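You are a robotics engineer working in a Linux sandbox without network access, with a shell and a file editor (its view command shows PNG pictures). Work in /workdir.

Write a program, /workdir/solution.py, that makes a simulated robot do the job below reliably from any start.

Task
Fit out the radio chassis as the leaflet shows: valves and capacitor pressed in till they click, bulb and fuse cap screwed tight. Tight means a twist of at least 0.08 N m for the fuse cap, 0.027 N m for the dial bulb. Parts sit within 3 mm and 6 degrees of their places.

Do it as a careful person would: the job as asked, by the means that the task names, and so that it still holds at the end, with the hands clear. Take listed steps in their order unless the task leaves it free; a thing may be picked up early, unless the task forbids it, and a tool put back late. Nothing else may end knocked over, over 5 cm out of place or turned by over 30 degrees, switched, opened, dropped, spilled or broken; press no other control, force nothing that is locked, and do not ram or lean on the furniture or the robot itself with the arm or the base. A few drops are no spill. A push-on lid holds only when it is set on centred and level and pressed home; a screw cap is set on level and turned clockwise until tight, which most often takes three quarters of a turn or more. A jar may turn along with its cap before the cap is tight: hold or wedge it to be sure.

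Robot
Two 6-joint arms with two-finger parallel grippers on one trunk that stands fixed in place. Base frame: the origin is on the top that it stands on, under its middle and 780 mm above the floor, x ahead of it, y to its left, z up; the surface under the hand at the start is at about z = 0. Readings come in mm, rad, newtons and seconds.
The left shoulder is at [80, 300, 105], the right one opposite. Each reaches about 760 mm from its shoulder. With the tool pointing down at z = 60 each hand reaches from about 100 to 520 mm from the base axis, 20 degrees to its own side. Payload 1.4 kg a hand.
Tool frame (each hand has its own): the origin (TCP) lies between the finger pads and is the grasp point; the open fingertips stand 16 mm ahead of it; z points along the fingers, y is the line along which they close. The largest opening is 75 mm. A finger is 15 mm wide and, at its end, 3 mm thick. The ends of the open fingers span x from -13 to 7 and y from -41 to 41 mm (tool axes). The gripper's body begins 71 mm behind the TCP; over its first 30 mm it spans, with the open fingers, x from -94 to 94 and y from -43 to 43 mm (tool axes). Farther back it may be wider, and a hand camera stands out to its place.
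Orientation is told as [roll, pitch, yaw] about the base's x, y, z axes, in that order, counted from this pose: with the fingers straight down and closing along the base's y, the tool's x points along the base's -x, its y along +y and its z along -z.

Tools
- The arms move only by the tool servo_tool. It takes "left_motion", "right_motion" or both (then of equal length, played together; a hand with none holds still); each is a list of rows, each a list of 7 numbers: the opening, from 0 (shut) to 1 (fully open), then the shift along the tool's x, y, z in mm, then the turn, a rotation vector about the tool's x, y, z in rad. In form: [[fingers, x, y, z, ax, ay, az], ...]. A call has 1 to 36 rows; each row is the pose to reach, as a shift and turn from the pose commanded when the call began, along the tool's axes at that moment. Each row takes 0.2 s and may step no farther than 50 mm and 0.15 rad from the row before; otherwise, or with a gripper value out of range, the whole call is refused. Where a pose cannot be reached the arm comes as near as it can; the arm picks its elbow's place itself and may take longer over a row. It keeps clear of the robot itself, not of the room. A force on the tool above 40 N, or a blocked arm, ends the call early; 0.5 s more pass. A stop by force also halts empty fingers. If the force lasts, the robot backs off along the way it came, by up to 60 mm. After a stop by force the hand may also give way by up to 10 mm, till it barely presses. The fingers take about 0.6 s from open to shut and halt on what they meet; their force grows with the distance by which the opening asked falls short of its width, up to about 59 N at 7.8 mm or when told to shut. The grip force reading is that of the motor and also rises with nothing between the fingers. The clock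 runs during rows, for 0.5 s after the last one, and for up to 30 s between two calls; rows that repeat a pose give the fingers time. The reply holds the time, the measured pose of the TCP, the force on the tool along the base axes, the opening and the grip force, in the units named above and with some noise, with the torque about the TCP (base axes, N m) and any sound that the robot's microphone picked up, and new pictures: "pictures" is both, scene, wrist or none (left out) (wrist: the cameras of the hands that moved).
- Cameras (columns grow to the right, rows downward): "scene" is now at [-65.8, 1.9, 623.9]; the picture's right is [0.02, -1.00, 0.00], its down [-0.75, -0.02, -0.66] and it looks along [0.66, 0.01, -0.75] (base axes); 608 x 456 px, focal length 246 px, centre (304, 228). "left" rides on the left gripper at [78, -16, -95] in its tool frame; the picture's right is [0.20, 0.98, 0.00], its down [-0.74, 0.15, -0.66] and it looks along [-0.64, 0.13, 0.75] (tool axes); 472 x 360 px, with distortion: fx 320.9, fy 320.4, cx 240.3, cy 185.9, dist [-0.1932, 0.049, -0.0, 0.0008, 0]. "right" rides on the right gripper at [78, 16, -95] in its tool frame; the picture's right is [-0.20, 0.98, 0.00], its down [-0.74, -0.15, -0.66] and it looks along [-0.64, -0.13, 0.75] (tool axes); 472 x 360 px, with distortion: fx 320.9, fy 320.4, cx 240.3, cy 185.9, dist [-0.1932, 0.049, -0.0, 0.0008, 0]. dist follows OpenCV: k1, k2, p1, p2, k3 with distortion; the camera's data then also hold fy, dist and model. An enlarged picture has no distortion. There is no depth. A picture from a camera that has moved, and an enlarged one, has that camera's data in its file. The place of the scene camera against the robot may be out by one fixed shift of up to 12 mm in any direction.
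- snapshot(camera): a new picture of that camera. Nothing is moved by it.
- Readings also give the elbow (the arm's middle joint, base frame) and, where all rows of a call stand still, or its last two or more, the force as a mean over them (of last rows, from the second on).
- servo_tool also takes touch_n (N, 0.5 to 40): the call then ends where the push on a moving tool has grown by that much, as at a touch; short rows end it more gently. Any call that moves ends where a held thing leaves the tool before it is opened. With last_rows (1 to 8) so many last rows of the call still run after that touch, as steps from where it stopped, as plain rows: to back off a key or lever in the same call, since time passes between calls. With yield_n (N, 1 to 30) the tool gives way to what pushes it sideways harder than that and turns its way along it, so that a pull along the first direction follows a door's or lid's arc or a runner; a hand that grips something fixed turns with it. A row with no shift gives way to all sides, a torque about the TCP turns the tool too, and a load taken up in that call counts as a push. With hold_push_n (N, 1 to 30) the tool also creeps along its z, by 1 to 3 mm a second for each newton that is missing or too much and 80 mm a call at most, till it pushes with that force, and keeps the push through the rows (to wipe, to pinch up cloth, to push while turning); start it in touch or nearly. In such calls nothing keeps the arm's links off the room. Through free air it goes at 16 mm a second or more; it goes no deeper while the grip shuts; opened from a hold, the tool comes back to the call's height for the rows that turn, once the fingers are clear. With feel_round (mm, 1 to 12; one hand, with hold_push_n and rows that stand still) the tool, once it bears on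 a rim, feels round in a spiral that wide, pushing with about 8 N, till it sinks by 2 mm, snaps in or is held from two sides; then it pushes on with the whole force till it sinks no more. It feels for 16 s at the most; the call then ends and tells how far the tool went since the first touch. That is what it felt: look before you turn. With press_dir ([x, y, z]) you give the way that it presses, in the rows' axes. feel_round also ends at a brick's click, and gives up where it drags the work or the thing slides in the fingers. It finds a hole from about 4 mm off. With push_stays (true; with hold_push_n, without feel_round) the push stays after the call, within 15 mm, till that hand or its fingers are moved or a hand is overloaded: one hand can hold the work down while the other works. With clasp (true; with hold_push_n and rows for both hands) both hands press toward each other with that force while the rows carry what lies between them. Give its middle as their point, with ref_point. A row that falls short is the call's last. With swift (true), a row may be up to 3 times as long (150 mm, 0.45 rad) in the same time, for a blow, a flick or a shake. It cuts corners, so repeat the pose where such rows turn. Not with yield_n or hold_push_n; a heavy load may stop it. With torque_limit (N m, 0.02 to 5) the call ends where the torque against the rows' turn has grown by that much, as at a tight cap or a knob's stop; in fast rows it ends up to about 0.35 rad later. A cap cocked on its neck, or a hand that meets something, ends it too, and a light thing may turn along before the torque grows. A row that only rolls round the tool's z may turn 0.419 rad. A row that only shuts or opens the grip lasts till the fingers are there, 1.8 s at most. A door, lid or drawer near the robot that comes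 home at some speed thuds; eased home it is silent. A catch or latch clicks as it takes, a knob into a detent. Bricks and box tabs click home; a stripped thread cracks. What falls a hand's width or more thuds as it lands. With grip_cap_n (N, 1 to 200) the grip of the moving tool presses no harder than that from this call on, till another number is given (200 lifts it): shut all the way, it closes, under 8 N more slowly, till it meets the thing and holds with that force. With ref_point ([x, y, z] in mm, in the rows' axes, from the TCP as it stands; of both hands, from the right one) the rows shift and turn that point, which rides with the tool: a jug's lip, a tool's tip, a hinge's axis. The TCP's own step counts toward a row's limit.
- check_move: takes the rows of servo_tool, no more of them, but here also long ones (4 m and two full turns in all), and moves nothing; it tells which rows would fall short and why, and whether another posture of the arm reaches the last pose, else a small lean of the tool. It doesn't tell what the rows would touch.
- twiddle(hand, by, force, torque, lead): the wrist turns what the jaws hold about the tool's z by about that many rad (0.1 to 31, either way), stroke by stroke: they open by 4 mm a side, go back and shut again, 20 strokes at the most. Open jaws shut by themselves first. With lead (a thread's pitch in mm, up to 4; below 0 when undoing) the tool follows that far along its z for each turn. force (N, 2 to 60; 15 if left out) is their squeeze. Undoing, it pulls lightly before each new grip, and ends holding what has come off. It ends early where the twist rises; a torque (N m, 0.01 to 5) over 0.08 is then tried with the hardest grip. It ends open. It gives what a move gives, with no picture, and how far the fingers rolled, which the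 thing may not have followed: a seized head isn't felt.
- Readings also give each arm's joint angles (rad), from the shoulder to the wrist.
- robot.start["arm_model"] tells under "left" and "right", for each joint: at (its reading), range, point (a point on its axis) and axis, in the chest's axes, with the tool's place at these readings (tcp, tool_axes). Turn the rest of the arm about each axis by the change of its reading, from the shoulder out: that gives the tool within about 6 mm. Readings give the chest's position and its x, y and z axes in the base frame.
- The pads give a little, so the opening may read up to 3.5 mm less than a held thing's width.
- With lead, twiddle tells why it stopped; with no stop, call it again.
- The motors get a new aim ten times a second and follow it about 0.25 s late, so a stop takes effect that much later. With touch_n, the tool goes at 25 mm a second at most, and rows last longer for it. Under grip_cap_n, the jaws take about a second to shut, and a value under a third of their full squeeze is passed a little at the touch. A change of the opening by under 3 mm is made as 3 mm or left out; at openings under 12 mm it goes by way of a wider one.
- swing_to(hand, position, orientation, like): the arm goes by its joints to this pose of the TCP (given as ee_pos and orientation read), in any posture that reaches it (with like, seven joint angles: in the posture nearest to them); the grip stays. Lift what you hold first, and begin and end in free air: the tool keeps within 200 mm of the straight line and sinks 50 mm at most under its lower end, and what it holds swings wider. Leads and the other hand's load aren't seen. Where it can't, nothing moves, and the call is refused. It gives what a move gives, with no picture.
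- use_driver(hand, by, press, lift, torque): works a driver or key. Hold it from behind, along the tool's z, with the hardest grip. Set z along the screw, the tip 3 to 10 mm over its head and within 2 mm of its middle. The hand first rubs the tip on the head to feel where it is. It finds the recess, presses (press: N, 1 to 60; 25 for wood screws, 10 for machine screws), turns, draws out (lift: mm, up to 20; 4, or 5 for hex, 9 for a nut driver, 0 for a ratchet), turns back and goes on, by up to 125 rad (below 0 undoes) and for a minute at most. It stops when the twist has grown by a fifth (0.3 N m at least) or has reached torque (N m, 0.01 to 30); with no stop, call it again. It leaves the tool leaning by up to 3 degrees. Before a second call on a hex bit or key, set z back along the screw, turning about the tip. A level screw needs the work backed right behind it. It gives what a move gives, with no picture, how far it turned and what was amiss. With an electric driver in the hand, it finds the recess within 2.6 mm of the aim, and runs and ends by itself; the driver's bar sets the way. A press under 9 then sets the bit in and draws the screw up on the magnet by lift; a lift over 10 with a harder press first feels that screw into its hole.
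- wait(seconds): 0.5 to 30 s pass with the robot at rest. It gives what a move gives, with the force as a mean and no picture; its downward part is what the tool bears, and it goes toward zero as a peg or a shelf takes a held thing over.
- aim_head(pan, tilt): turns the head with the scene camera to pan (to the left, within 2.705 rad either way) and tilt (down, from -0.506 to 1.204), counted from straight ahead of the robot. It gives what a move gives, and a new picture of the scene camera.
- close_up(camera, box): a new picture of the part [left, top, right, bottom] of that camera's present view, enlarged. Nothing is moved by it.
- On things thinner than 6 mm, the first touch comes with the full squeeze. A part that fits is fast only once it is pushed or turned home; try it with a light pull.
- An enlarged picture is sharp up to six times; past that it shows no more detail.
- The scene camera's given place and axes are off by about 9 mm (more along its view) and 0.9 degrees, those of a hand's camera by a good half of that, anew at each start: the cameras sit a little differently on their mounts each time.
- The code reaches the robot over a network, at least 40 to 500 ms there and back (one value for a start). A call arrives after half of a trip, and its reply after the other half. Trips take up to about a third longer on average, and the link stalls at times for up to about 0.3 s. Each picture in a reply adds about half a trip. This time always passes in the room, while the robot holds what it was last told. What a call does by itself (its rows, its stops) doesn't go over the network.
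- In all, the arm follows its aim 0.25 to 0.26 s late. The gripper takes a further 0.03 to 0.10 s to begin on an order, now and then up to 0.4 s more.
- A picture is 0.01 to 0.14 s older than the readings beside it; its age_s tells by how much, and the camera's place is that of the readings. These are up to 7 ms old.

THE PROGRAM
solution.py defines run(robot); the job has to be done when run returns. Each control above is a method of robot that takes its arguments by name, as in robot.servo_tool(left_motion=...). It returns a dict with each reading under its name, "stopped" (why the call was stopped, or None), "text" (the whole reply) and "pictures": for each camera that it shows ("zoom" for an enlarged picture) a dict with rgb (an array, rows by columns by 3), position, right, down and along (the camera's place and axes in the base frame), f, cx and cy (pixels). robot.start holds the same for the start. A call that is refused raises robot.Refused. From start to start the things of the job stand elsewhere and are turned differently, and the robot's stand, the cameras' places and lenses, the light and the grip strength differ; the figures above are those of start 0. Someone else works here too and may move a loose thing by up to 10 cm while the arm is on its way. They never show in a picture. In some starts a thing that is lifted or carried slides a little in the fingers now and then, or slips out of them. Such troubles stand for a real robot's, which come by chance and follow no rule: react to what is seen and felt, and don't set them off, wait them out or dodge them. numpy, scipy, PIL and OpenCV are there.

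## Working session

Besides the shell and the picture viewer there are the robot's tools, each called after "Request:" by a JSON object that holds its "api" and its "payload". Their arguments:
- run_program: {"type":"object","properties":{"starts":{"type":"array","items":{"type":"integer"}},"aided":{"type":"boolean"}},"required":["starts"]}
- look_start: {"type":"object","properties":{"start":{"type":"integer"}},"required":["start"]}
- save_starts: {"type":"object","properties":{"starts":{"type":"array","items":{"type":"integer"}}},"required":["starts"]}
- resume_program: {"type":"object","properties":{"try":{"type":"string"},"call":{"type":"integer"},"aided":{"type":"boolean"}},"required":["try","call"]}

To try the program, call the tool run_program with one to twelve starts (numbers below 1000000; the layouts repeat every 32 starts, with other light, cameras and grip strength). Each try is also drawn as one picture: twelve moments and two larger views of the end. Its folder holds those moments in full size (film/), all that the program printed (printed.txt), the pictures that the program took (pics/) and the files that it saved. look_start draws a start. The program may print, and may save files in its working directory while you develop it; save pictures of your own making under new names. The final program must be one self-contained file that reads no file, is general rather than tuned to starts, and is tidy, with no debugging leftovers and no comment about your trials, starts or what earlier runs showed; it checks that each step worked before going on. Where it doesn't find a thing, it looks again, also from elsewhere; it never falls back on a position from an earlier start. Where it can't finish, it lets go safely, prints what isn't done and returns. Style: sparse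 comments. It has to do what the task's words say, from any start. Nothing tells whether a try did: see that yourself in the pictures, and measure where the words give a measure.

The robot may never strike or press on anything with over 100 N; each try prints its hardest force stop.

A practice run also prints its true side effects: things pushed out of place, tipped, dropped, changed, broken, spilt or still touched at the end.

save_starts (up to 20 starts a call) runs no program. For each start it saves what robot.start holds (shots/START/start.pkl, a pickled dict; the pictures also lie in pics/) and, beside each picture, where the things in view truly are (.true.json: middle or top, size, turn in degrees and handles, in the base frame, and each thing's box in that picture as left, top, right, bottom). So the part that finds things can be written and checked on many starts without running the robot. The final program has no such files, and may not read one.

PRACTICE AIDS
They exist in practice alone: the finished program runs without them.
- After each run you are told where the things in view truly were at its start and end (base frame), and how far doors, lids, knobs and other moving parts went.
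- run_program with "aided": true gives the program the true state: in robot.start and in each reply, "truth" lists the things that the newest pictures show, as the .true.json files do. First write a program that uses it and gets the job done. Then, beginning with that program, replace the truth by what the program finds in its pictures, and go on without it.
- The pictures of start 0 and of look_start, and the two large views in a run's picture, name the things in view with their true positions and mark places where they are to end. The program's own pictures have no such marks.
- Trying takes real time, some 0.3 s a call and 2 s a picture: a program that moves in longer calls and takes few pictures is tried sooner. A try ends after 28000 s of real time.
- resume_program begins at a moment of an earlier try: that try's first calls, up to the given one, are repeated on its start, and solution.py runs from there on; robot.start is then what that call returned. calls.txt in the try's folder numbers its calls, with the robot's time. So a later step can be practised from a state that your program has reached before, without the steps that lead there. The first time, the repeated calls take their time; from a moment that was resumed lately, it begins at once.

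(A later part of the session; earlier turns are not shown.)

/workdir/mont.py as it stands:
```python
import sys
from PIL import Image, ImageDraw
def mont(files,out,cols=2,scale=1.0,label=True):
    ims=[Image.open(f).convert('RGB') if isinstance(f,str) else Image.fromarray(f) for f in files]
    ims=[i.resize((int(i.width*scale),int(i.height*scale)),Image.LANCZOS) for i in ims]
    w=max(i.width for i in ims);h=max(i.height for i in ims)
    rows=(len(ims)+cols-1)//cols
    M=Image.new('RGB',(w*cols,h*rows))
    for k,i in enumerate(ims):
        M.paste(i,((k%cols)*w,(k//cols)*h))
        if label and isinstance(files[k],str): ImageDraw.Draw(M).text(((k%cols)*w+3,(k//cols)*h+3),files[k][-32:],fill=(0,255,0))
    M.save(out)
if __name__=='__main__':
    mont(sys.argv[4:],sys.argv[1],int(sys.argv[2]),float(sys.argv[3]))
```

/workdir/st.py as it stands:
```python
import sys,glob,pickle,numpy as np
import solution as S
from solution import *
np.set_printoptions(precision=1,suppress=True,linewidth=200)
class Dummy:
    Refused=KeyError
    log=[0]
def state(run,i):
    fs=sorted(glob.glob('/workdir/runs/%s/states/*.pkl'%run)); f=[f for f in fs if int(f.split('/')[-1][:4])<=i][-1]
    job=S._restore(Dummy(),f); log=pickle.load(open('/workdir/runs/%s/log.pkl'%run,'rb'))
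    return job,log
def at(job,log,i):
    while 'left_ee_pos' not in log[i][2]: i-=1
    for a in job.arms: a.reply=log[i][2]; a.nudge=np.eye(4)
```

```bash
cd /workdir; cat tmp/r1.txt tmp/r2.txt; grep -n "^479 \|^48[0-9] move" runs/036_start216/notes.txt | cut -c1-200; grep -n "give" src/job.py src/arm.py
```

```text
036_start219 32 done 45
036_start211 27 done 77
036_start212 30 done 117
036_start216 479 capacitor at [-308.   51.   17.] for capacitor: left level 2 cost 9.3 play 7 give 6 -> [195. -23.  15.] (3s)
036_start216 28 done 153
031_start62 27 done 184
036_start218 31 done 35
036_start221 27 done 61
031_start94 27 done 90
031_start205 27 done 122
031_start200 25 done 150
031_start201 27 done 177
031_start202 26 done 206
149:479 move capacitor left level 2 cost 8.0 tilt -90 for capacitor
src/job.py:138:        """Measures the hand against the chassis; gives a close view of the points."""
src/job.py:140:        bodies, given, found = self.bodies(arm.load) + ([(arm.load.kind.block, arm.held)] if arm.load else []), wide.T, []
src/job.py:141:        for start, coarse, spread in [(given, [], (3, 0.01)), (inv(arm.nudge) @ given, [6, 4, 3], (6, 0.02))]:
src/job.py:172:        """The tool's pose that gives its load the pose T."""
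src/job.py:176:        """Takes the load to over the best place for it as it sits in the fingers; gives that place."""
src/job.py:334:        for give, play in ((0, 10), (0, 7), (6, 7), (12, 5)):
src/job.py:336:                thing.give = give
src/arm.py:8:# shift and turn of the foot, joint offsets, give per N m, shift and turn of the camera
src/arm.py:63:        self.barred, self.partner, self.give = [], [], 0
src/arm.py:115:        """Toward the arm's foot; a hand that presses down gives way in the other direction."""
src/arm.py:182:            self.mount = between(self.mount, inv(self.read) @ view.given, 1 / self.looks)
src/arm.py:183:        view.motors = angles_for(inv(self.root) @ view.given @ inv(self.mount))
src/arm.py:248:        """Presses down and spirals out and back in, round a centre that is given from where the tool stands."""
src/arm.py:287:        guarded = [(apply(read, balls[:, :3]), balls[:, 3] + berth - self.give) for balls, berth in zip(hand, (27, 27, 8))]
src/arm.py:288:        own = np.minimum(own, clearance([(P, radii + 8 - self.give / 2) for P, radii in groups] + guarded, self.plinth + self.partner, enough))
```

```bash
cd /workdir && cp -r src src_v15 && ./py final.py solution.py && cp solution.py tmp/final_v4.py && wc solution.py && grep -n "note(\|open(\|pickle\|truth" solution.py | head; tail -25 solution.py
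```

```text
unused in contour {'eye'}
2199 lines; longest 143 ; over 140: 1
  2198  14259 109502 solution.py
            turns = [seat.at(-min(k, 3)) @ about(2, -np.radians(5 * k)) @ inv(seat.T) @ T for k in range(1, len(tools))]
            stopped = arm.trace(T, turns, torque_limit=twist)['stopped']
            angle = -twist_of(arm.T @ inv(T))[5]
            turned += max(angle, 0.2)
            stops = 0 if 'torque' not in (stopped or '') else stops + 1 if angle < 0.45 else 1
            arm.open_to(width + 9, 1)
            arm.follow(arm.joints_for(lower @ tools[np.clip(round(np.degrees(angle) / 5), 0, len(tools) - 1)::-1]), step=20)
        self.withdraw(arm, width + 9, part)
        self.examine(arm, part, seat)
        return stops == 2 and seat.holds(part.T)


def run(robot):
    job = Job(robot)
    try:
        job.set_up()
        job.fit_out()
    except job.setbacks as trouble:
        print('Giving up: %s' % trouble)
    finally:
        job.stand_down()
        for seat in job.undone():
            print('Not done: %s into the socket "%s"' % (seat.kind.name, seat.name))
    if not job.undone():
        print('All %d parts are fitted.' % len(job.seats))
```

Request:
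{"api": "run_program", "payload": {"starts": [250,251,253,243,244,248]}}

```text
start 250: the program ran to its end; ended at 1982 s after 992 calls; force stops 0; side effects: none; picture: runs/038_start250/film.png
truly, at the start (base frame, mm): radio chassis middle [384.0, -80.0, 59.0], turned -90.0 degrees; screening can middle [393.0, 118.0, 44.0], turned -132.0 degrees; screening can middle [419.0, 358.0, 17.0], turned 1.0 degrees; screening can middle [390.0, -295.0, 44.0], turned -90.0 degrees; silver coil middle [270.0, 327.0, 28.0], turned -11.0 degrees; copper coil middle [451.0, -357.0, 37.0], turned 8.0 degrees; fuse cartridge middle [315.0, -295.0, 27.0], turned -90.0 degrees; small valve middle [304.0, 109.0, 20.0], turned -125.0 degrees; small valve middle [227.0, 354.0, 11.0], turned -43.0 degrees; small valve middle [576.0, 178.0, 11.0], turned 179.0 degrees; large valve middle [457.0, 126.0, 28.0], turned -134.0 degrees; red valve middle [465.0, -295.0, 49.0], turned -90.0 degrees; blue capacitor middle [486.0, -427.0, 24.0], turned -115.0 degrees; fuse cap middle [242.0, -430.0, 13.0], turned -82.0 degrees; dial bulb middle [221.0, -399.0, 8.0], turned -117.0 degrees; battery middle [240.0, -540.0, 25.0], turned -48.0 degrees
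truly, at the end (base frame, mm): radio chassis middle [384.0, -80.0, 59.0], turned -90.0 degrees; screening can middle [351.0, -66.0, 92.0], turned -130.0 degrees; screening can middle [350.0, -178.0, 92.0], turned -177.0 degrees; screening can middle [351.0, 46.0, 92.0], turned -42.0 degrees; silver coil middle [351.0, -10.0, 85.0], turned -90.0 degrees; copper coil middle [351.0, -122.0, 85.0], turned 0.0 degrees; small valve middle [350.0, -178.0, 88.0], turned -7.0 degrees; large valve middle [431.0, -37.0, 103.0], turned -67.0 degrees; red valve middle [430.0, -157.0, 97.0], turned -77.0 degrees; blue capacitor middle [430.0, -98.0, 91.0], turned 64.0 degrees; fuse cap middle [435.0, -215.0, 84.0], turned 163.0 degrees; dial bulb middle [382.0, -225.0, 74.0], turned 124.0 degrees; rechargeable battery middle [300.0, -540.0, 25.0], turned -71.0 degrees; battery middle [240.0, -540.0, 25.0], turned -48.0 degrees; rechargeable battery middle [300.0, -585.0, 25.0], turned -180.0 degrees; battery middle [240.0, -585.0, 25.0], turned 161.0 degrees
truly, parts that move: number wheel turns from 0 (shut) to 270 (open) degrees: 0 at the start, 0 to 0 on the way, 0 at the end; coin counter switch slides from 0 (shut) to 25 (open) mm: 0 at the start, 0 to 0 on the way, 0 at the end
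Setback with the screening can: the right arm has met something
All 14 parts are fitted.

start 251: the program ran to its end; ended at 1516 s after 850 calls; force stops 0; side effects: none; picture: runs/038_start251/film.png
truly, at the start (base frame, mm): radio chassis middle [384.0, -80.0, 59.0], turned -90.0 degrees; screening can middle [390.0, 135.0, 44.0], turned -90.0 degrees; screening can middle [196.0, 313.0, 35.0], turned 56.0 degrees; screening can middle [390.0, -295.0, 44.0], turned -90.0 degrees; silver coil middle [351.0, 206.0, 37.0], turned -20.0 degrees; copper coil middle [419.0, -378.0, 37.0], turned 25.0 degrees; fuse cartridge middle [315.0, -295.0, 27.0], turned -90.0 degrees; small valve middle [321.0, 124.0, 20.0], turned -52.0 degrees; small valve middle [436.0, 322.0, 11.0], turned 93.0 degrees; small valve middle [223.0, 292.0, 11.0], turned 123.0 degrees; large valve middle [465.0, 135.0, 55.0], turned -90.0 degrees; red valve middle [439.0, -301.0, 24.0], turned -149.0 degrees; blue capacitor middle [493.0, -421.0, 24.0], turned 87.0 degrees; radio board middle [390.0, -80.0, 9.0], turned -90.0 degrees; radio leaflet middle [605.0, -80.0, 133.0], turned -90.0 degrees; number wheel middle [505.0, -570.0, 52.0], turned to 0.0 degrees (shut 0.0, open 270.0)
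truly, at the end (base frame, mm): radio chassis middle [384.0, -80.0, 59.0], turned -90.0 degrees; screening can middle [350.0, -68.0, 92.0], turned -126.0 degrees; screening can middle [350.0, -179.0, 92.0], turned -15.0 degrees; screening can middle [351.0, 45.0, 92.0], turned 19.0 degrees; silver coil middle [351.0, -11.0, 85.0], turned -1.0 degrees; copper coil middle [350.0, -123.0, 85.0], turned 0.0 degrees; small valve middle [351.0, 45.0, 88.0], turned -168.0 degrees; large valve middle [430.0, -37.0, 103.0], turned -112.0 degrees; red valve middle [430.0, -157.0, 97.0], turned -53.0 degrees; blue capacitor middle [430.0, -98.0, 91.0], turned -150.0 degrees; fuse cap middle [435.0, -215.0, 84.0], turned 76.0 degrees; dial bulb middle [382.0, -225.0, 74.0], turned -132.0 degrees; rechargeable battery middle [300.0, -540.0, 25.0], turned -71.0 degrees; battery middle [240.0, -540.0, 25.0], turned -48.0 degrees; rechargeable battery middle [300.0, -585.0, 25.0], turned -180.0 degrees; battery middle [240.0, -585.0, 25.0], turned 161.0 degrees
truly, parts that move: number wheel turns from 0 (shut) to 270 (open) degrees: 0 at the start, 0 to 0 on the way, 0 at the end; coin counter switch slides from 0 (shut) to 25 (open) mm: 0 at the start, 0 to 0 on the way, 0 at the end
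All 14 parts are fitted.

start 253: the program ran to its end; ended at 2489 s after 1170 calls; force stops 0; side effects: none; picture: runs/038_start253/film.png
truly, at the start (base frame, mm): radio chassis middle [384.0, -80.0, 59.0], turned -90.0 degrees; screening can middle [390.0, 135.0, 44.0], turned -90.0 degrees; screening can middle [444.0, 361.0, 35.0], turned 142.0 degrees; screening can middle [390.0, -295.0, 44.0], turned -90.0 degrees; silver coil middle [451.0, 234.0, 37.0], turned -178.0 degrees; fuse cartridge middle [315.0, -295.0, 27.0], turned -90.0 degrees; small valve middle [298.0, 126.0, 20.0], turned 106.0 degrees; small valve middle [373.0, 341.0, 11.0], turned -8.0 degrees; small valve middle [353.0, 310.0, 16.0], turned -1.0 degrees; large valve middle [465.0, 135.0, 55.0], turned -90.0 degrees; red valve middle [444.0, -293.0, 24.0], turned 163.0 degrees; blue capacitor middle [476.0, -452.0, 24.0], turned -154.0 degrees; dial bulb middle [417.0, -421.0, 17.0], turned -176.0 degrees; radio board middle [390.0, -80.0, 9.0], turned -90.0 degrees; rechargeable battery middle [300.0, -540.0, 25.0], turned -71.0 degrees; radio leaflet middle [605.0, -80.0, 133.0], turned -90.0 degrees
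truly, at the end (base frame, mm): radio chassis middle [384.0, -80.0, 59.0], turned -90.0 degrees; screening can middle [350.0, -179.0, 92.0], turned -90.0 degrees; screening can middle [351.0, 45.0, 92.0], turned 85.0 degrees; screening can middle [351.0, -67.0, 92.0], turned -42.0 degrees; silver coil middle [351.0, -11.0, 85.0], turned 180.0 degrees; copper coil middle [350.0, -123.0, 85.0], turned -180.0 degrees; small valve middle [350.0, -179.0, 88.0], turned -147.0 degrees; small valve middle [351.0, -67.0, 88.0], turned 113.0 degrees; large valve middle [431.0, -37.0, 103.0], turned -111.0 degrees; red valve middle [430.0, -157.0, 97.0], turned -48.0 degrees; blue capacitor middle [430.0, -98.0, 91.0], turned -97.0 degrees; fuse cap middle [435.0, -215.0, 84.0], turned -12.0 degrees; dial bulb middle [382.0, -225.0, 74.0], turned -108.0 degrees; rechargeable battery middle [300.0, -540.0, 25.0], turned -71.0 degrees; battery middle [240.0, -540.0, 25.0], turned -48.0 degrees; rechargeable battery middle [300.0, -585.0, 25.0], turned -180.0 degrees
truly, parts that move: number wheel turns from 0 (shut) to 270 (open) degrees: 0 at the start, 0 to 0 on the way, 0 at the end; coin counter switch slides from 0 (shut) to 25 (open) mm: 0 at the start, 0 to 0 on the way, 0 at the end
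Setback with the capacitor: the capacitor is not where it was
Setback with the capacitor: the capacitor cannot be got at
Setback with the capacitor: the capacitor cannot be got at
Setback with the capacitor: the capacitor cannot be got at
All 14 parts are fitted.

start 243: the program ran to its end; ended at 1441 s after 838 calls; force stops 0; side effects: none; picture: runs/038_start243/film.png
truly, at the start (base frame, mm): radio chassis middle [384.0, -80.0, 59.0], turned -90.0 degrees; screening can middle [390.0, 135.0, 44.0], turned -90.0 degrees; screening can middle [242.0, 327.0, 35.0], turned 178.0 degrees; screening can middle [403.0, -285.0, 44.0], turned 47.0 degrees; silver coil middle [287.0, 188.0, 37.0], turned -125.0 degrees; copper coil middle [481.0, -358.0, 37.0], turned -14.0 degrees; fuse cartridge middle [266.0, -217.0, 18.0], turned -61.0 degrees; small valve middle [183.0, 103.0, 11.0], turned -39.0 degrees; small valve middle [358.0, 261.0, 20.0], turned -29.0 degrees; small valve middle [452.0, 310.0, 11.0], turned 94.0 degrees; large valve middle [465.0, 135.0, 55.0], turned -90.0 degrees; red valve middle [465.0, -295.0, 49.0], turned -90.0 degrees; blue capacitor middle [605.0, -438.0, 15.0], turned 171.0 degrees; fuse cap middle [351.0, -447.0, 24.0], turned 124.0 degrees; dial bulb middle [219.0, -377.0, 8.0], turned -36.0 degrees; battery middle [240.0, -540.0, 25.0], turned -48.0 degrees
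truly, at the end (base frame, mm): radio chassis middle [384.0, -80.0, 59.0], turned -90.0 degrees; screening can middle [350.0, 45.0, 92.0], turned -84.0 degrees; screening can middle [350.0, -179.0, 92.0], turned 49.0 degrees; screening can middle [350.0, -67.0, 92.0], turned 88.0 degrees; silver coil middle [351.0, -11.0, 85.0], turned -90.0 degrees; copper coil middle [350.0, -123.0, 85.0], turned 0.0 degrees; small valve middle [351.0, 45.0, 88.0], turned -16.0 degrees; small valve middle [350.0, -179.0, 88.0], turned -30.0 degrees; large valve middle [430.0, -37.0, 103.0], turned -112.0 degrees; red valve middle [430.0, -157.0, 97.0], turned -71.0 degrees; blue capacitor middle [430.0, -98.0, 91.0], turned 33.0 degrees; fuse cap middle [435.0, -215.0, 84.0], turned 170.0 degrees; dial bulb middle [382.0, -225.0, 74.0], turned -109.0 degrees; rechargeable battery middle [300.0, -540.0, 25.0], turned -71.0 degrees; battery middle [240.0, -540.0, 25.0], turned -48.0 degrees; rechargeable battery middle [300.0, -585.0, 25.0], turned -180.0 degrees
truly, parts that move: number wheel turns from 0 (shut) to 270 (open) degrees: 0 at the start, 0 to 0 on the way, 0 at the end; coin counter switch slides from 0 (shut) to 25 (open) mm: 0 at the start, 0 to 0 on the way, 0 at the end; embosser lever turns from 0 (shut) to 35 (open) degrees: -0 at the start, -0 to -0 on the way, -0 at the end
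All 14 parts are fitted.

start 244: the program ran to its end; ended at 3140 s after 1286 calls; force stops 0; side effects: none; picture: runs/038_start244/film.png
truly, at the start (base frame, mm): radio chassis middle [384.0, -80.0, 59.0], turned -90.0 degrees; screening can middle [390.0, 135.0, 44.0], turned -90.0 degrees; screening can middle [240.0, 221.0, 16.0], turned 90.0 degrees; screening can middle [390.0, -295.0, 44.0], turned -90.0 degrees; silver coil middle [455.0, 226.0, 37.0], turned -139.0 degrees; copper coil middle [190.0, -443.0, 28.0], turned -146.0 degrees; fuse cartridge middle [295.0, -271.0, 27.0], turned 78.0 degrees; small valve middle [253.0, 82.0, 16.0], turned -129.0 degrees; small valve middle [325.0, 329.0, 11.0], turned -153.0 degrees; small valve middle [527.0, 261.0, 15.0], turned -72.0 degrees; large valve middle [448.0, 115.0, 28.0], turned -5.0 degrees; red valve middle [465.0, -295.0, 49.0], turned -90.0 degrees; blue capacitor middle [237.0, -360.0, 15.0], turned -8.0 degrees; fuse cap middle [390.0, -453.0, 24.0], turned -129.0 degrees; dial bulb middle [441.0, -471.0, 8.0], turned 30.0 degrees; radio board middle [390.0, -80.0, 9.0], turned -90.0 degrees
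truly, at the end (base frame, mm): radio chassis middle [383.0, -80.0, 59.0], turned -90.0 degrees; screening can middle [390.0, 135.0, 44.0], turned -90.0 degrees; screening can middle [240.0, 221.0, 16.0], turned 90.0 degrees; screening can middle [390.0, -295.0, 44.0], turned -90.0 degrees; silver coil middle [455.0, 226.0, 37.0], turned -139.0 degrees; copper coil middle [190.0, -443.0, 28.0], turned -146.0 degrees; small valve middle [252.0, 81.0, 16.0], turned -121.0 degrees; small valve middle [325.0, 329.0, 11.0], turned -153.0 degrees; small valve middle [528.0, 262.0, 15.0], turned -70.0 degrees; large valve middle [430.0, -37.0, 103.0], turned -33.0 degrees; red valve middle [465.0, -295.0, 49.0], turned -90.0 degrees; blue capacitor middle [165.0, -331.0, 15.0], turned 80.0 degrees; fuse cap middle [434.0, -215.0, 84.0], turned -101.0 degrees; dial bulb middle [381.0, -225.0, 74.0], turned 94.0 degrees; rechargeable battery middle [300.0, -540.0, 25.0], turned -71.0 degrees; battery middle [240.0, -540.0, 25.0], turned -48.0 degrees
truly, parts that move: number wheel turns from 0 (shut) to 270 (open) degrees: 0 at the start, 0 to 0 on the way, 0 at the end; coin counter switch slides from 0 (shut) to 25 (open) mm: 0 at the start, 0 to 0 on the way, 0 at the end
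Setback with the capacitor: the capacitor is not where it was
Setback with the capacitor: no capacitor was found
Setback with the capacitor: no capacitor was found
Setback with the capacitor: no capacitor was found
Setback with the capacitor: no capacitor was found
Setback with the capacitor: no capacitor was found
Setback with the capacitor: no capacitor was found
Setback with the capacitor: no capacitor was found
Giving up: the capacitor does not get home
Not done: capacitor into the socket "capacitor"
Not done: red valve into the socket "red valve"
Not done: small valve into the socket "left"
Not done: small valve into the socket "middle"
Not done: small valve into the socket "right"
Not done: screening can into the socket "left"
Not done: screening can into the socket "middle"
Not done: screening can into the socket "right"
Not done: copper coil into the socket "copper coil"
Not done: silver coil into the socket "silver coil"

start 248: the program ran to its end; ended at 3004 s after 1225 calls; force stops 0; side effects: none; picture: runs/038_start248/film.png
truly, at the start (base frame, mm): radio chassis middle [384.0, -80.0, 59.0], turned -90.0 degrees; screening can middle [390.0, 135.0, 44.0], turned -90.0 degrees; screening can middle [221.0, 271.0, 35.0], turned 104.0 degrees; screening can middle [402.0, -283.0, 44.0], turned -163.0 degrees; silver coil middle [299.0, 185.0, 37.0], turned -87.0 degrees; copper coil middle [479.0, -356.0, 37.0], turned -151.0 degrees; fuse cartridge middle [315.0, -295.0, 27.0], turned -90.0 degrees; small valve middle [290.0, 134.0, 20.0], turned 117.0 degrees; small valve middle [458.0, 276.0, 20.0], turned -99.0 degrees; small valve middle [381.0, 341.0, 11.0], turned 76.0 degrees; large valve middle [465.0, 135.0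, 55.0], turned -90.0 degrees; red valve middle [465.0, -295.0, 49.0], turned -90.0 degrees; blue capacitor middle [230.0, -398.0, 15.0], turned 36.0 degrees; fuse cap middle [390.0, -451.0, 24.0], turned 4.0 degrees; dial bulb middle [429.0, -425.0, 17.0], turned -27.0 degrees; radio board middle [390.0, -80.0, 9.0], turned -90.0 degrees
truly, at the end (base frame, mm): radio chassis middle [384.0, -80.0, 59.0], turned -90.0 degrees; screening can middle [390.0, 135.0, 44.0], turned -90.0 degrees; screening can middle [221.0, 271.0, 35.0], turned 104.0 degrees; screening can middle [402.0, -283.0, 44.0], turned -163.0 degrees; silver coil middle [299.0, 185.0, 37.0], turned -87.0 degrees; copper coil middle [479.0, -356.0, 37.0], turned -151.0 degrees; small valve middle [292.0, 135.0, 20.0], turned 33.0 degrees; small valve middle [460.0, 276.0, 20.0], turned -14.0 degrees; small valve middle [381.0, 341.0, 11.0], turned 76.0 degrees; large valve middle [430.0, -37.0, 103.0], turned -116.0 degrees; red valve middle [465.0, -295.0, 49.0], turned -90.0 degrees; blue capacitor middle [129.0, -260.0, 15.0], turned -47.0 degrees; fuse cap middle [435.0, -215.0, 84.0], turned 42.0 degrees; dial bulb middle [382.0, -225.0, 74.0], turned -107.0 degrees; battery middle [240.0, -540.0, 25.0], turned -48.0 degrees; rechargeable battery middle [300.0, -540.0, 25.0], turned -71.0 degrees
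truly, parts that move: number wheel turns from 0 (shut) to 270 (open) degrees: 0 at the start, 0 to 0 on the way, 0 at the end; coin counter switch slides from 0 (shut) to 25 (open) mm: 0 at the start, 0 to 0 on the way, 0 at the end; embosser lever turns from 0 (shut) to 35 (open) degrees: -0 at the start, -0 to -0 on the way, -0 at the end
Setback with the capacitor: the right arm was stopped: stopped in row 5 (right hand): the held thing left the tool; the commanded pose is now the measured one
Setback with the capacitor: the capacitor is not where it was
Setback with the capacitor: no capacitor was found
Setback with the capacitor: no capacitor was found
Setback with the capacitor: no capacitor was found
Setback with the capacitor: no capacitor was found
Setback with the capacitor: no capacitor was found
Setback with the capacitor: no capacitor was found
Giving up: the capacitor does not get home
Not done: capacitor into the socket "capacitor"
Not done: red valve into the socket "red valve"
Not done: small valve into the socket "left"
Not done: small valve into the socket "middle"
Not done: small valve into the socket "right"
Not done: screening can into the socket "left"
Not done: screening can into the socket "middle"
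Not done: screening can into the socket "right"
Not done: copper coil into the socket "copper coil"
Not done: silver coil into the socket "silver coil"
```

```bash
cd /workdir; cat src/find.py; ls runs/038_start244 runs/038_start244/pics | head -30; cat t58.py
```

```text
# ---------------------------------------------------------------- finding the parts

AREA = ([-280, -520], [230, 520])
LEAST_MERIT = -0.13
RESTING, LEANING = np.radians([0, 90]), np.radians([22, 45, 68])
ASKEW = np.array([3, 3, 4, 0.15, 0.15, 0.12])


def grid(lo, hi, step):
    return np.stack(np.meshgrid(*(np.arange(a, b + 1e-6, step) for a, b in zip(lo, hi)), indexing='ij'), -1).reshape(-1, len(lo))


def board_hue(views):
    """The board's colour in these views of one camera; all other colours are told against it."""
    P = grid([-110, -370, BOARD], [110, 370, BOARD], 8)
    found = []
    for view in views:
        uv = view.project(P)
        seen = view.shows(uv) & ~hidden(P, view.T[:3, 3], view.covers + FURNITURE, 3)
        found.append(view.lookup(view.hues(), uv[seen]))
    return np.median(np.vstack(found), 0)


def prepare(view, hue):
    """Sorts the pixels by colour, and notes how far the view reaches at each."""
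    hues = view.hues() - hue.astype(np.float32)
    warmth, redness = hues[..., 1], hues[..., 2]
    maps = [np.min([np.minimum(hues[..., k] - lo, hi - hues[..., k]) / soft for k, ((lo, hi), soft) in
                    enumerate(zip(ranges, (0.3, 0.08, 0.08)))], 0) for ranges in COLOURS.values()]
    view.colours = np.stack([(255 * np.clip(m + 0.5, 0, 1)).astype(np.uint8) for m in maps], -1)
    view.bare = (warmth > -0.09) & (warmth < 0.55) & (np.abs(redness + 0.15 * warmth) < 0.11) & (hues[..., 0] > -1.0)
    rays = view.rays(grid([0.5, 0.5], [view.h, view.w], 2)[:, ::-1]) * view.f / 0.55
    share = np.ones(len(rays))
    for block, T in FURNITURE:
        share = np.minimum(share, block.entry(apply(inv(T), view.T[:3, 3]), rays @ T[:3, :3], 2))
    view.depth = cv2.resize((share * view.f / 0.55).reshape(-1, (view.w + 1) // 2).astype(np.int16), (view.w, view.h),
                            interpolation=cv2.INTER_NEAREST)
    for block, T in view.covers:
        blank(view, block, T, 5)
    return view


def prepared(views):
    hue = board_hue(views)
    return [prepare(view, hue) for view in views]


def blank(view, block, T, border):
    """Takes what the body covers out of the view."""
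    P = apply(inv(view.T) @ T, block.points)
    if P[:, 2].max() > 20:
        outline = [cv2.convexHull(np.round(view.pixels(np.maximum(P, [-np.inf, -np.inf, 5]))).astype(np.int32))]
        cv2.fillPoly(view.depth, outline, 0)
        cv2.polylines(view.depth, outline, True, 0, 2 * border)


class Stencil:
    """A few points of a kind's contour for each side from which it may be seen, to try many poses at once."""

    POINTS, SPOTS = 56, 10
    made = {}

    def __init__(self, kind):
        self.kind, found = kind, []
        for rise in np.radians(np.arange(-85, 90, 10)):
            for turn in np.radians(np.arange(-37.5, 45, 15) if kind.square else [0]):
                eye = apply(kind.middle @ about(2, turn) @ about(1, -rise), [400, 0, 0])
                P, tangent = kind.contour(eye, 1.0)
                order = np.cumsum(np.linalg.norm(np.cross(tangent, unit(eye - P)), axis=1))
                chosen = np.searchsorted(order, (np.arange(self.POINTS) + 0.5) / self.POINTS * order[-1])
                found.append([P[chosen], tangent[chosen]])
        self.contours = np.array(found, np.float32)
        self.heights = (np.arange(self.SPOTS) + 0.5) / self.SPOTS * kind.length
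        self.radii = np.interp(self.heights, *np.array(kind.outline).T)

    @classmethod
    def of(cls, kind):
        if kind not in cls.made:
            cls.made[kind] = cls(kind)
        return cls.made[kind]

    def tally(self, poses, view, edges):
        """For each pose, the sums of colour matches, of their weights, of edge matches and of theirs."""
        kind, T = self.kind, (inv(view.T) @ poses).astype(np.float32)
        eye = unit(np.einsum('kij,ki->kj', T[:, :3, :3], -apply(T, kind.middle[:3, 3])))
        rise, bearing = np.arcsin(eye[:, 2]), np.arctan2(eye[:, 1], eye[:, 0])
        across = unit(np.cross(T[:, :3, 3], T[:, :3, 2]))[:, None] * (-1) ** np.arange(self.SPOTS)[:, None]
        axis = T[:, None, :3, 3] + self.heights[:, None] * T[:, None, :3, 2]
        met = self.heights + self.radii * np.tan(rise)[:, None]
        colour = kind.colours[np.searchsorted(kind.borders, met)]
        row, column, weight = self.places(view, axis + 0.4 * self.radii[:, None] * across, kind.radius)
        if 'metal' == list(COLOURS)[kind.colours[-1]]:
            # upright sides mirror the table
            weight = weight * np.where((poses[:, 2:3, 2] > 0.7) & (met < kind.length), 0.05, 1)
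        inside = view.colours[row, column, colour]
        row, column, clear = self.places(view, axis + (kind.radius * (1 + 0.3 * kind.square) + 4) * across, kind.radius)
        sums = [((inside - 0.7 * clear * view.colours[row, column, colour]) * weight).mean(1) / 255, weight.mean(1)]
        if not edges:
            return sums + [0 * rise, 0 * rise]
        index, turn = np.clip(np.degrees(rise) / 10 + 9, 0, 17).astype(int), bearing
        if kind.square:
            turn = np.round(bearing / (np.pi / 2)) * np.pi / 2
            index = 6 * index + np.clip(np.degrees(bearing - turn) / 15 + 3, 0, 5).astype(int)
        R = T[:, :3, :3] @ about(2, turn)[:, :3, :3].astype(np.float32)
        P, tangent = np.moveaxis(self.contours[index] @ np.swapaxes(R, 1, 2)[:, None], 1, 0)
        P = P + T[:, None, :3, 3]
        d = tangent[..., :2] * P[..., 2:] - P[..., :2] * tangent[..., 2:]
        k = np.round(np.arctan2(d[..., 0], -d[..., 1]) * 12 / np.pi).astype(int) % 12
        row, column, weight = self.places(view, P, 4)
        return sums + [(view.oriented(2)[row, column, k] * weight).mean(1) / 255, weight.mean(1)]

    @staticmethod
    def places(view, P, slack):
        uv = view.pixels(P)
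        row, column = (np.clip(uv[..., k] + 0.5, 0, size - 1).astype(int) for k, size in ((1, view.h), (0, view.w)))
        return row, column, (view.shows(uv) & (P[..., 2] > 30) & (P[..., 2] < view.depth[row, column] + slack)).astype(np.float32)

    def match(self, poses, views, edges=True):
        """How well the colours and the edges agree with each pose, in 0..1, and how many views' worth show it."""
        sums, middles = np.zeros((4, len(poses))), apply(poses, self.kind.middle[:3, 3])
        for view in views:
            P = apply(inv(view.T), middles)
            near = np.flatnonzero(view.shows(view.pixels(P), -20) & (P[:, 2] > 30) & (P[:, 2] < view.f / 0.5))
            for chunk in np.array_split(near, len(near) // 2000 + 1) if len(near) else []:
                sums[:, chunk] += self.tally(poses[chunk], view, edges)
        return (sums[0] + 0.03) / (sums[1] + 0.15), (sums[2] + 0.06) / (sums[3] + 0.3), sums[3 if edges else 1]

    def score(self, poses, views):
        colour, edge, _ = self.match(poses, views)
        return 0.35 * colour + 0.65 * edge

    def climb(self, T, views):
        """The best pose round about, and its score."""
        rng, spread = np.random.default_rng(0), leeway(self.kind, T)
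        for scale in (1, 0.6, 0.35, 0.2):
            poses = displaced(self.kind, T, np.vstack([np.zeros(6), rng.normal(size=(120, 6)) * spread * scale]), np.eye(3))
            score = self.score(poses, views)
            T = poses[score.argmax()]
        return T, score.max()


def flipped(kind, T):
    return T @ kind.middle @ about(0, np.pi) @ inv(kind.middle)


def right_way(kind, T, view, bodies):
    """The pose, turned over if the spot is not at the end where it belongs; None if neither end is in plain view."""
    (height, radius), eye = kind.spot, view.T[:3, 3]
    P, tangent, _ = circle(radius, height, 1)
    for way in (T, flipped(kind, T)):
        facing = unit(apply(inv(way), eye) - height * UP)[2] * (1 if height else -1)
        uv, ahead = (view.project(apply(way, points)) for points in (P, P + 0.1 * tangent))
        if facing > 0.33 and view.shows(uv).all() and not hidden(apply(way, P), eye, view.covers + bodies, 0.5).any():
            return way if view.edge_support(uv, ahead - uv, 3).mean() > 0.75 else flipped(kind, way)
    return None


def leeway(kind, T):
    """How a resting part may differ from a rough pose."""
    if abs(T[2, 2]) > 0.8 and not leans(T):
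        return np.array([3, 3, 0.8, 0.005, 0.005, 0.2])
    ends = apply(T, [[x, y, z] for x in (-12, 12) for y in (-12, 12) for z in (-5, kind.length + 5)])
    floors = floor_at(ends[:, 0], ends[:, 1])
    flat = floors.min() == floors.max() < PLATE and not leans(T)
    return np.array([3, 3, 1, 0.03, 0.03, 0.12]) if flat else ASKEW


def search_area(places):
    """Spots on the floor, all over the working area and round these places."""
    xy = grid(np.subtract(AREA[0], 140), np.add(AREA[1], 140), 4.0)
    inside = ((xy >= AREA[0]) & (xy <= AREA[1])).all(1)
    xy = xy[np.any([inside] + [np.linalg.norm(xy - place[:2], axis=1) < 140 for place in places], 0)]
    return np.c_[xy, floor_at(*xy.T)]


def candidates(kind, views, spots, solids, count, tilts):
    """The likeliest poses of a part of this kind that rests on the floor with about one of these tilts."""
    stencil, found = Stencil.of(kind), []
    for tilt in tilts:
        turns = np.arange(0, 6.28, np.pi / 15) if tilt else np.arange(0, 1.57, 0.26) if kind.square else [0]
        height = kind.radius * np.sin(tilt) + kind.length / 2 * np.cos(tilt)
        shapes = shift(height * UP) @ about(2, np.array(turns, float)) @ about(1, tilt) @ inv(kind.middle)
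        probes = [shift(spots) @ shape for shape in shapes[::3]]
        seeds = spots[np.max([stencil.match(poses, views, False)[0] for poses in probes], 0) > 0.35]
        seeds = seeds[np.min([solid.distance((seeds + height * UP).astype(np.float32)) for solid in solids], 0) > kind.radius - 7]
        if not len(seeds):
            continue
        scores = np.array([stencil.score(shift(seeds) @ shape, views) for shape in shapes])
        for _ in range(count):
            turn, k = np.unravel_index(scores.argmax(), scores.shape)
            if scores[turn, k] > 0.35:
                T = shift(seeds[k]) @ shapes[turn]
                found += [stencil.climb(way, views) for way in ([T, flipped(kind, T)] if tilt and kind is not FUSE else [T])]
            scores[:, np.linalg.norm(seeds - seeds[k], axis=1) < 15] = 0
    found.sort(key=lambda f: -f[1])
    return [f for k, f in enumerate(found) if not any(alike(kind, f[0], T, 5, 0.3) for T, _ in found[:k])]


def appraise(kind, T, views, bodies):
    """Fits a rough pose to the views that show it; gives the pose and how far above the usual it scores."""
    stencil = Stencil.of(kind)
    shares = [stencil.match(T[None], [view])[2][0] for view in views]
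    views = [view for view, share in zip(views, shares) if share > 0.4]
    if not views:
        return T, -1.0
    # chance matches come more easily to a free pose and to a single view
    usual = kind.usual + 0.05 * leans(T) + 0.12 * max(0, 2 - sum(shares))
    T = fit_part(kind, T, views, leeway(kind, T), [2, 1, 0.6], bodies).T
    fits = [fit_part(kind, T, [view], np.r_[1, 1, 0.5, [0.01] * 3], [1, 0.6], bodies) for view in views]
    fine = np.average([fit.score for fit in fits], weights=[fit.count + 1 for fit in fits])
    return T, (fine + stencil.score(T[None], views)[0]) / 2 - usual


def intrudes(kind, T, solids):
    balls = kind.balls()
    return clearance([(apply(T, balls[:, :3])[None], balls[:, 3])], solids, 0)[0] < -7.5


def surest(pool, wanted):
    """Of the poses that match best all together, with none in another's way, the best one."""
    worth = np.array([merit - LEAST_MERIT + kind.radius * kind.length / 20000 for kind, _, merit in pool])
    rows, limits = [[entry[0] is kind for entry in pool] for kind in KINDS], [wanted.count(kind) for kind in KINDS]
    for i, (kind, T, _) in enumerate(pool):
        for j, (other, P, _) in enumerate(pool):
            if i != j and alike(kind, T, P, 110, 4) and intrudes(kind, T, [other.solid(P)]):
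                rows.append([k in (i, j) for k in range(len(pool))])
                limits.append(1)
    chosen = milp(-worth, integrality=1, bounds=(0, 1), constraints=(np.array(rows, float), 0, limits)).x
    return pool[np.argmax(worth * chosen)][:2]


def search(views, known, spots, solids, upset):
    """Finds the kit in the views: where the known parts were, and at the spots that the solids leave free.

    The kinds in `upset` may also lean on something."""
    wanted, parts, bodies, solids = list(KIT), [], FURNITURE + COLLARS[-2:], list(solids)

    def accept(part):
        parts.append(part)
        wanted.remove(part.kind)
        bodies.append((part.kind.block, part.T))
        solids.append(part.kind.solid(part.T))
        for view in views:
            blank(view, *bodies[-1], 1)

    def fits_in(kind, T):
        return kind in wanted and not intrudes(kind, T, solids)

    def judged(kind, T):
        T, merit = appraise(kind, T, views, bodies)
        return kind, T, merit + 0.04 * any(part.kind is kind and alike(kind, part.T, T, 8, 0.3) for part in known)

    for part in known:
        if floor_at(*part.T[:2, 3]) == PLATE and (part.socket or part.T[2, 2] > 0.95):
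            accept(part)
    for _ in range(2):
        guesses = [(part.kind, part.T) for part in known if fits_in(part.kind, part.T)]
        for kind in [kind for kind in KINDS if kind in wanted]:
            count = wanted.count(kind)
            for tilts in [RESTING] + [LEANING] * (kind in upset):
                found = [(T, score) for T, score in candidates(kind, views, spots, solids, 4 + 2 * count, tilts)
                         if fits_in(kind, T) and (tilts is RESTING or leans(T))]
                guesses += [(kind, T) for T, score in found[:3 + 3 * count] if score > kind.usual - 0.15]
        pool = [judged(*guess) for guess in guesses]
        while good := [entry for entry in pool if entry[2] > LEAST_MERIT and fits_in(*entry[:2])]:
            kind, T = surest(good, wanted)
            accept(Part(kind, T))
            parts[-1].merit = [e[2] for e in good if e[1] is T][0]  # DEV
            pool = [judged(k, P) if np.linalg.norm((P - T)[:3, 3]) < 130 else (k, P, m)
                    for k, P, m in pool if m > -0.2 and fits_in(k, P)]
    return parts


class Clutter:
    """Whatever else stands on the table: the room that no view shows bare table through."""

    LO, HI, STEP = np.array([-250, -700, 2.5]), np.array([290, 650, 163]), 5.0

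    def __init__(self, views, feet):
        shape = ((self.HI - self.LO) // self.STEP + 1).astype(int)
        free, foreign = np.zeros((2, *shape), np.uint8)
        xy = grid(self.LO[:2], self.HI[:2], self.STEP)
        bare = [cv2.morphologyEx(view.bare.astype(np.uint8), cv2.MORPH_OPEN, np.ones((7, 7))) > 0 for view in views]

        def votes(view, mask, z):
            P = apply(inv(view.T), np.c_[xy, np.full(len(xy), z)])
            row, column, seen = Stencil.places(view, P, 0)
            return (mask[row, column] & (seen > 0)).reshape(shape[:2])

        _, labels, stats, _ = cv2.connectedComponentsWithStats((sum(votes(v, b, 0) for v, b in zip(views, bare)) > 1).astype(np.uint8))
        top = np.zeros(shape[:2], np.uint8)
        cv2.fillPoly(top, [cv2.convexHull(cv2.findNonZero((labels == 1 + stats[1:, 4].argmax()).astype(np.uint8)))], 1)
        for view, mask in zip(views, bare):
            ends = view.on_plane(grid([0, 0], [view.h - 1, view.w - 1], 1)[:, ::-1], 0).reshape(view.h, view.w, 3)
            cells = np.clip((ends[..., :2] - self.LO[:2]) / self.STEP + 0.5, 0, shape[:2] - 1).astype(int)
            strange = ~mask & (top[cells[..., 0], cells[..., 1]] > 0) & (view.depth >= view.depth.max())
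            for k in range(shape[2]):
                free[..., k] += votes(view, mask, self.LO[2] + k * self.STEP)
                foreign[..., k] += votes(view, strange, self.LO[2] + k * self.STEP)
        taken = (foreign > 1) & (foreign > 4 * free)
        # what is low on the board is shadow
        taken[..., :6] = np.where((floor_at(*xy.T) > 0).reshape(shape[0], -1, 1), taken[..., 2:7].all(2, keepdims=True), taken[..., :6])
        taken &= (np.linalg.norm(xy[:, None] - feet, axis=2).min(1) > 120).reshape(shape[0], -1, 1)
        taken = ndimage.binary_opening(np.logical_and.accumulate(taken, 2), np.ones((2, 2, 1)))
        self.heights = taken.sum(2) * self.STEP  # DEV
        self.field = (ndimage.distance_transform_edt(~taken, self.STEP) - self.STEP / 2).astype(np.float32)
        self.give = 0.0

    def distance(self, P):
        inside = np.clip(P, self.LO, self.HI - 1)
        near = ndimage.map_coordinates(self.field, np.moveaxis((inside - self.LO) / self.STEP, -1, 0), order=1, mode='nearest')
        return near + np.linalg.norm(P - inside, axis=-1) + self.give
runs/038_start244:
calls.txt
film
film.png
pics
printed.txt
solution.py

runs/038_start244/pics:
000_left.json
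000_left.png
000_right.json
000_right.png
000_scene.json
000_scene.png
004_scene.json
004_scene.png
005_zoom.json
005_zoom.png
006_zoom.json
006_zoom.png
007_zoom.json
007_zoom.png
010_zoom.json
010_zoom.png
012_zoom.json
012_zoom.png
015_zoom.json
015_zoom.png
018_zoom.json
from sv import *
import os
for run,b in [a.split(':') for a in sys.argv[1:]]:
    b=int(b); job,log,views=views_of(run,b); t=time.time(); tr=truth(log,b)
    lost=[k for k in KINDS if k.name in os.environ.get('LOST','').split(',')]
    known=[p for p in job.parts if p.kind not in lost or p.socket]
    parts=search(views,known,search_area([]),own(job),lost)
    print(run,b,len(parts),'%.0fs'%(time.time()-t),[(p.kind.name,round(min([np.linalg.norm(p.middle-c) for k,c,o in tr if k is p.kind]+[999])),round(float(p.T[2,2]),2),round(float(p.merit),2)) for p in parts if not p.socket and hasattr(p,'merit')],flush=True)
```

View /workdir/runs/038_start248/film.png

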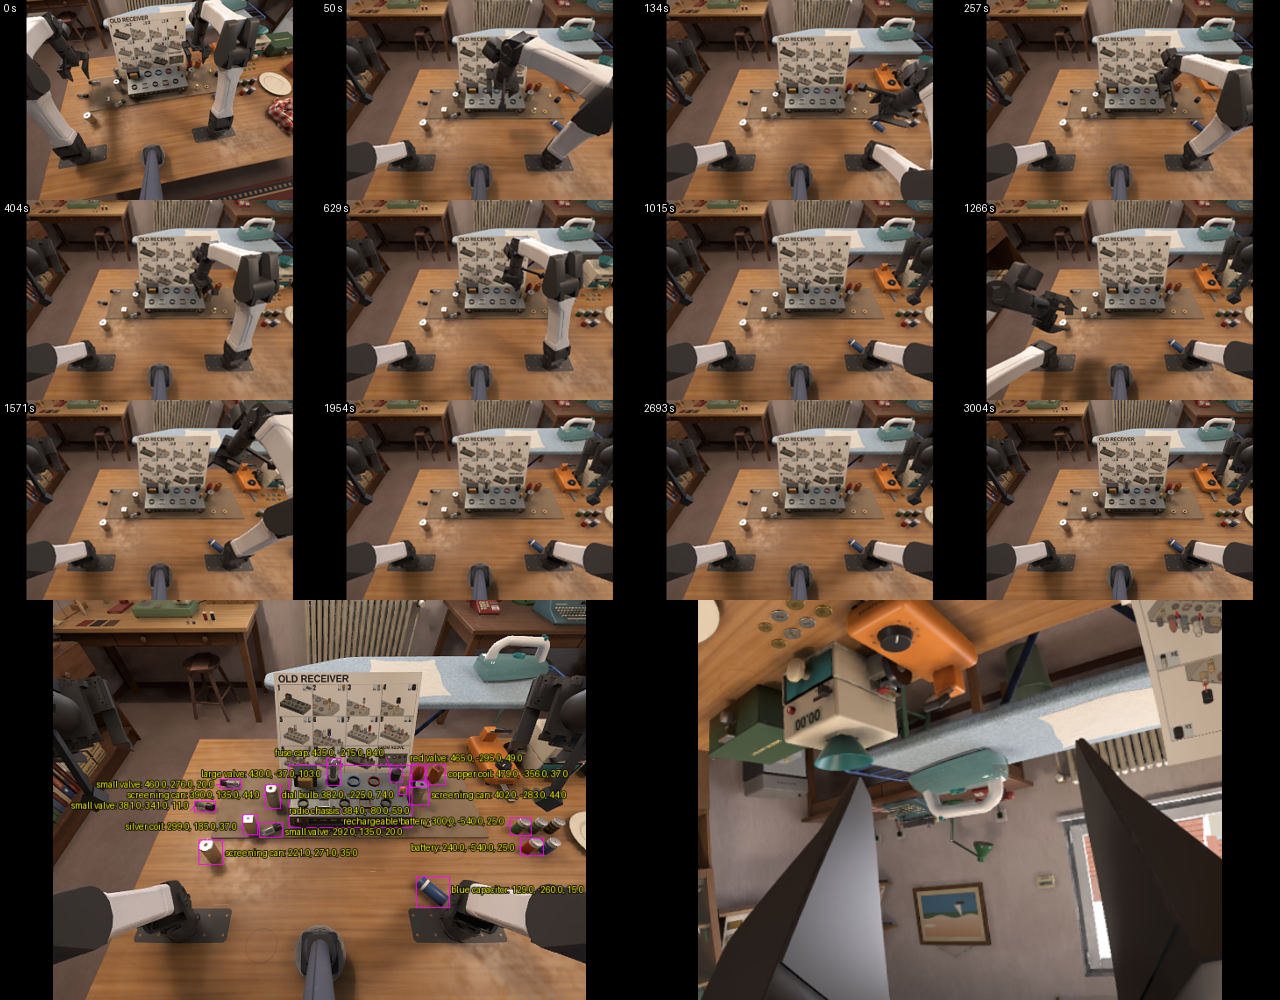

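```bash
cd /workdir && cat sv.py; sed -n 1,5p runs/038_start244/calls.txt | cut -c1-200; tail -150 runs/038_start244/calls.txt | cut -c1-110 | head -80; ls runs/038_start244/pics/*.png | wc -l; ls runs/038_start244/pics/*.png | sed 's/.*\///' | sort -n | tail -50 | tr '\n' ' '
```

```text
from st import *
import cv2, time, re
def pic(run,log,i):
    c,p=list(log[i][2]['pictures'].items())[0]
    files=sorted(glob.glob('/workdir/runs/%s/pics/*.png'%run),key=lambda f:int(f.split('/')[-1].split('_')[0]))
    f=files[sum(len(l[2]['pictures']) for l in log[:i])]
    return dict(log[i][2],pictures={c:dict(p,rgb=cv2.imread(f)[...,::-1].copy())})
def surveys(run):
    """last call of each pass of a survey"""
    out=[]
    for l in open('/workdir/runs/%s/notes.txt'%run):
        m=re.match(r'(\d+) (INCOMPLETE|survey)',l)
        if m and int(m.group(1)) not in out: out.append(int(m.group(1)))
    return out
def views_of(run,b):
    fs=sorted(glob.glob('/workdir/runs/%s/states/*.pkl'%run)); first=int(fs[0].split('/')[-1][:4])
    job,log=state(run,max(b,first))
    a=b
    while not (log[a][0]=='close_up' and log[a][1]['camera']=='scene'): a-=1
    while log[a-1][0]=='close_up' and log[a-1][1]['camera']=='scene' and log[a][1]['box']!=log[a-2][1].get('box') : a-=1
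    class R:
        def close_up(s,**k): return pic(run,log,s.i)
    r=R(); r.log=[0]; job.robot=r; groups={'scene':[],'left':[],'right':[]}
    if b<first: job.parts=[]
    for arm in job.arms: arm.robot=r
    for i in range(a,b+1):
        if log[i][0]!='close_up': continue
        j=i
        for arm in job.arms:
            j=i
            while not (log[j][0]=='servo_tool' and arm.hand+'_motion' in log[j][1]): j-=1
            arm.reply=log[j][2]; arm.nudge=np.eye(4)
        r.i=i; c=log[i][1]['camera']
        if c=='scene': groups[c].append(job.scene(corners([0,0,0],[1,1,1])))
        else:
            v=job.arms[c=='right'].look(); locate([v],[3,2,1],(2,0.005),job.bodies(),landmarks); groups[c].append(v)
        groups[c][-1].call=i
    groups['scene']=groups['scene'][-2:] if len(groups['scene'])>2 and np.allclose(groups['scene'][0].c,groups['scene'][-2].c) else groups['scene']
    locate(groups['scene'],[3,2,1],(4,0.006),job.bodies(),landmarks)
    return job,log,[v for g in groups.values() for v in prepared(g)]
def truth(log,b):
    cy=[o['centre'][1] for o in log[0][2]['truth'] if o['name']=='radio chassis'][0]; seen=[]
    for l in log[max(0,b-42):b+1][::-1]:
        for o in l[2].get('truth') or []:
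            k=S.TRUE_NAMES.get(o['name']); c=np.array(o['centre'])-[390.3,cy,0]
            if k and not any(k is k2 and np.linalg.norm(c-c2)<8 for k2,c2,_ in seen): seen.append((k,c,o))
    return seen
def own(job): return BULK+[job.neck]+[a.plinth for a in job.arms]
1 2.9 s servo_tool
2 5.7 s servo_tool
3 7.0 s aim_head
4 7.4 s close_up
5 10.9 s close_up
1137 2740.4 s servo_tool
1138 2740.6 s close_up
1139 2745.5 s servo_tool
1140 2750.0 s servo_tool
1141 2750.3 s close_up
1142 2754.5 s servo_tool
1143 2754.7 s close_up
1144 2757.5 s servo_tool
1145 2757.7 s close_up
1146 2760.1 s servo_tool
1147 2760.3 s close_up
1148 2762.5 s servo_tool
1149 2762.8 s close_up
1150 2766.0 s servo_tool
1151 2766.2 s close_up
1152 2770.1 s servo_tool
1153 2770.3 s close_up
1154 2773.1 s servo_tool
1155 2773.3 s close_up
1156 2776.9 s servo_tool
1157 2780.3 s servo_tool
1158 2810.5 s close_up
1159 2810.9 s close_up
1160 2811.8 s close_up
1161 2812.2 s close_up
1162 2816.3 s servo_tool
1163 2816.6 s close_up
1164 2819.8 s servo_tool
1165 2820.0 s close_up
1166 2822.8 s servo_tool
1167 2823.1 s close_up
1168 2826.1 s servo_tool
1169 2826.4 s close_up
1170 2829.4 s servo_tool
1171 2829.6 s close_up
1172 2831.8 s servo_tool
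1173 2832.1 s close_up
1174 2834.9 s servo_tool
1175 2835.1 s close_up
1176 2837.7 s servo_tool
1177 2838.0 s close_up
1178 2842.4 s servo_tool
1179 2846.7 s servo_tool
1180 2850.2 s servo_tool
1181 2850.5 s close_up
1182 2854.7 s servo_tool
1183 2858.5 s servo_tool
1184 2858.7 s close_up
1185 2861.9 s servo_tool
1186 2864.7 s servo_tool
1187 2864.9 s close_up
1188 2867.5 s servo_tool
1189 2867.8 s close_up
1190 2869.9 s servo_tool
1191 2870.2 s close_up
1192 2872.5 s servo_tool
1193 2872.8 s close_up
1194 2875.8 s servo_tool
1195 2876.1 s close_up
1196 2879.3 s servo_tool
1197 2879.5 s close_up
1198 2883.1 s servo_tool
1199 2886.7 s servo_tool
1200 2916.9 s close_up
1201 2917.3 s close_up
1202 2917.7 s close_up
1203 2922.8 s servo_tool
1204 2923.1 s close_up
1205 2926.2 s servo_tool
1206 2926.5 s close_up
1207 2929.3 s servo_tool
1208 2929.5 s close_up
1209 2933.3 s servo_tool
1210 2933.5 s close_up
1211 2936.1 s servo_tool
1212 2936.4 s close_up
1213 2938.6 s servo_tool
1214 2938.9 s close_up
1215 2942.6 s servo_tool
1216 2942.8 s close_up
546
1251_zoom.png 1254_zoom.png 1257_zoom.png 1259_zoom.png 1261_zoom.png 1263_zoom.png 1265_zoom.png 1267_zoom.png 1270_zoom.png 1271_zoom.png 1272_zoom.png 1274_zoom.png 1276_zoom.png 1278_zoom.png 1280_zoom.png 1282_zoom.png 1284_zoom.png 1286_zoom.png 1288_zoom.png 1292_zoom.png 1296_zoom.png 1298_zoom.png 1300_zoom.png 1302_zoom.png 1304_zoom.png 1306_zoom.png 1308_zoom.png 1310_zoom.png 1313_zoom.png 1314_zoom.png 1315_zoom.png 1317_zoom.png 1319_zoom.png 1321_zoom.png 1323_zoom.png 1325_zoom.png 1327_zoom.png 1329_zoom.png 1331_zoom.png 1336_zoom.png 1339_zoom.png 1341_zoom.png 1343_zoom.png 1345_zoom.png 1347_zoom.png 1349_zoom.png 1351_zoom.png 1353_zoom.png 1356_zoom.png 1358_zoom.png 
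```

```bash
cd /workdir/runs/038_start244/pics && /workdir/py /workdir/mont.py /workdir/tmp/m.png 4 0.7 1313_zoom.png 1314_zoom.png 1315_zoom.png 1336_zoom.png 1339_zoom.png 1341_zoom.png 1343_zoom.png 1345_zoom.png 1347_zoom.png 1349_zoom.png 1351_zoom.png 1353_zoom.png 2>&1 | tail -3; cat 1315_zoom.json | head -c 600; ls /workdir/tmp/m.png
```

```text
    fp = builtins.open(filename, "rb")
FileNotFoundError: [Errno 2] No such file or directory: '1313_zoom.png'
{"position": [-69.0, -0.1, 619.7], "right": [-0.0005, -1.0, 0.0], "down": [-0.783, 0.0004, -0.622], "along": [0.622, -0.0003, -0.783], "f": 828.7, "cx": -196.5, "cy": 43.6, "age_s": 0.032}/workdir/tmp/m.png
```

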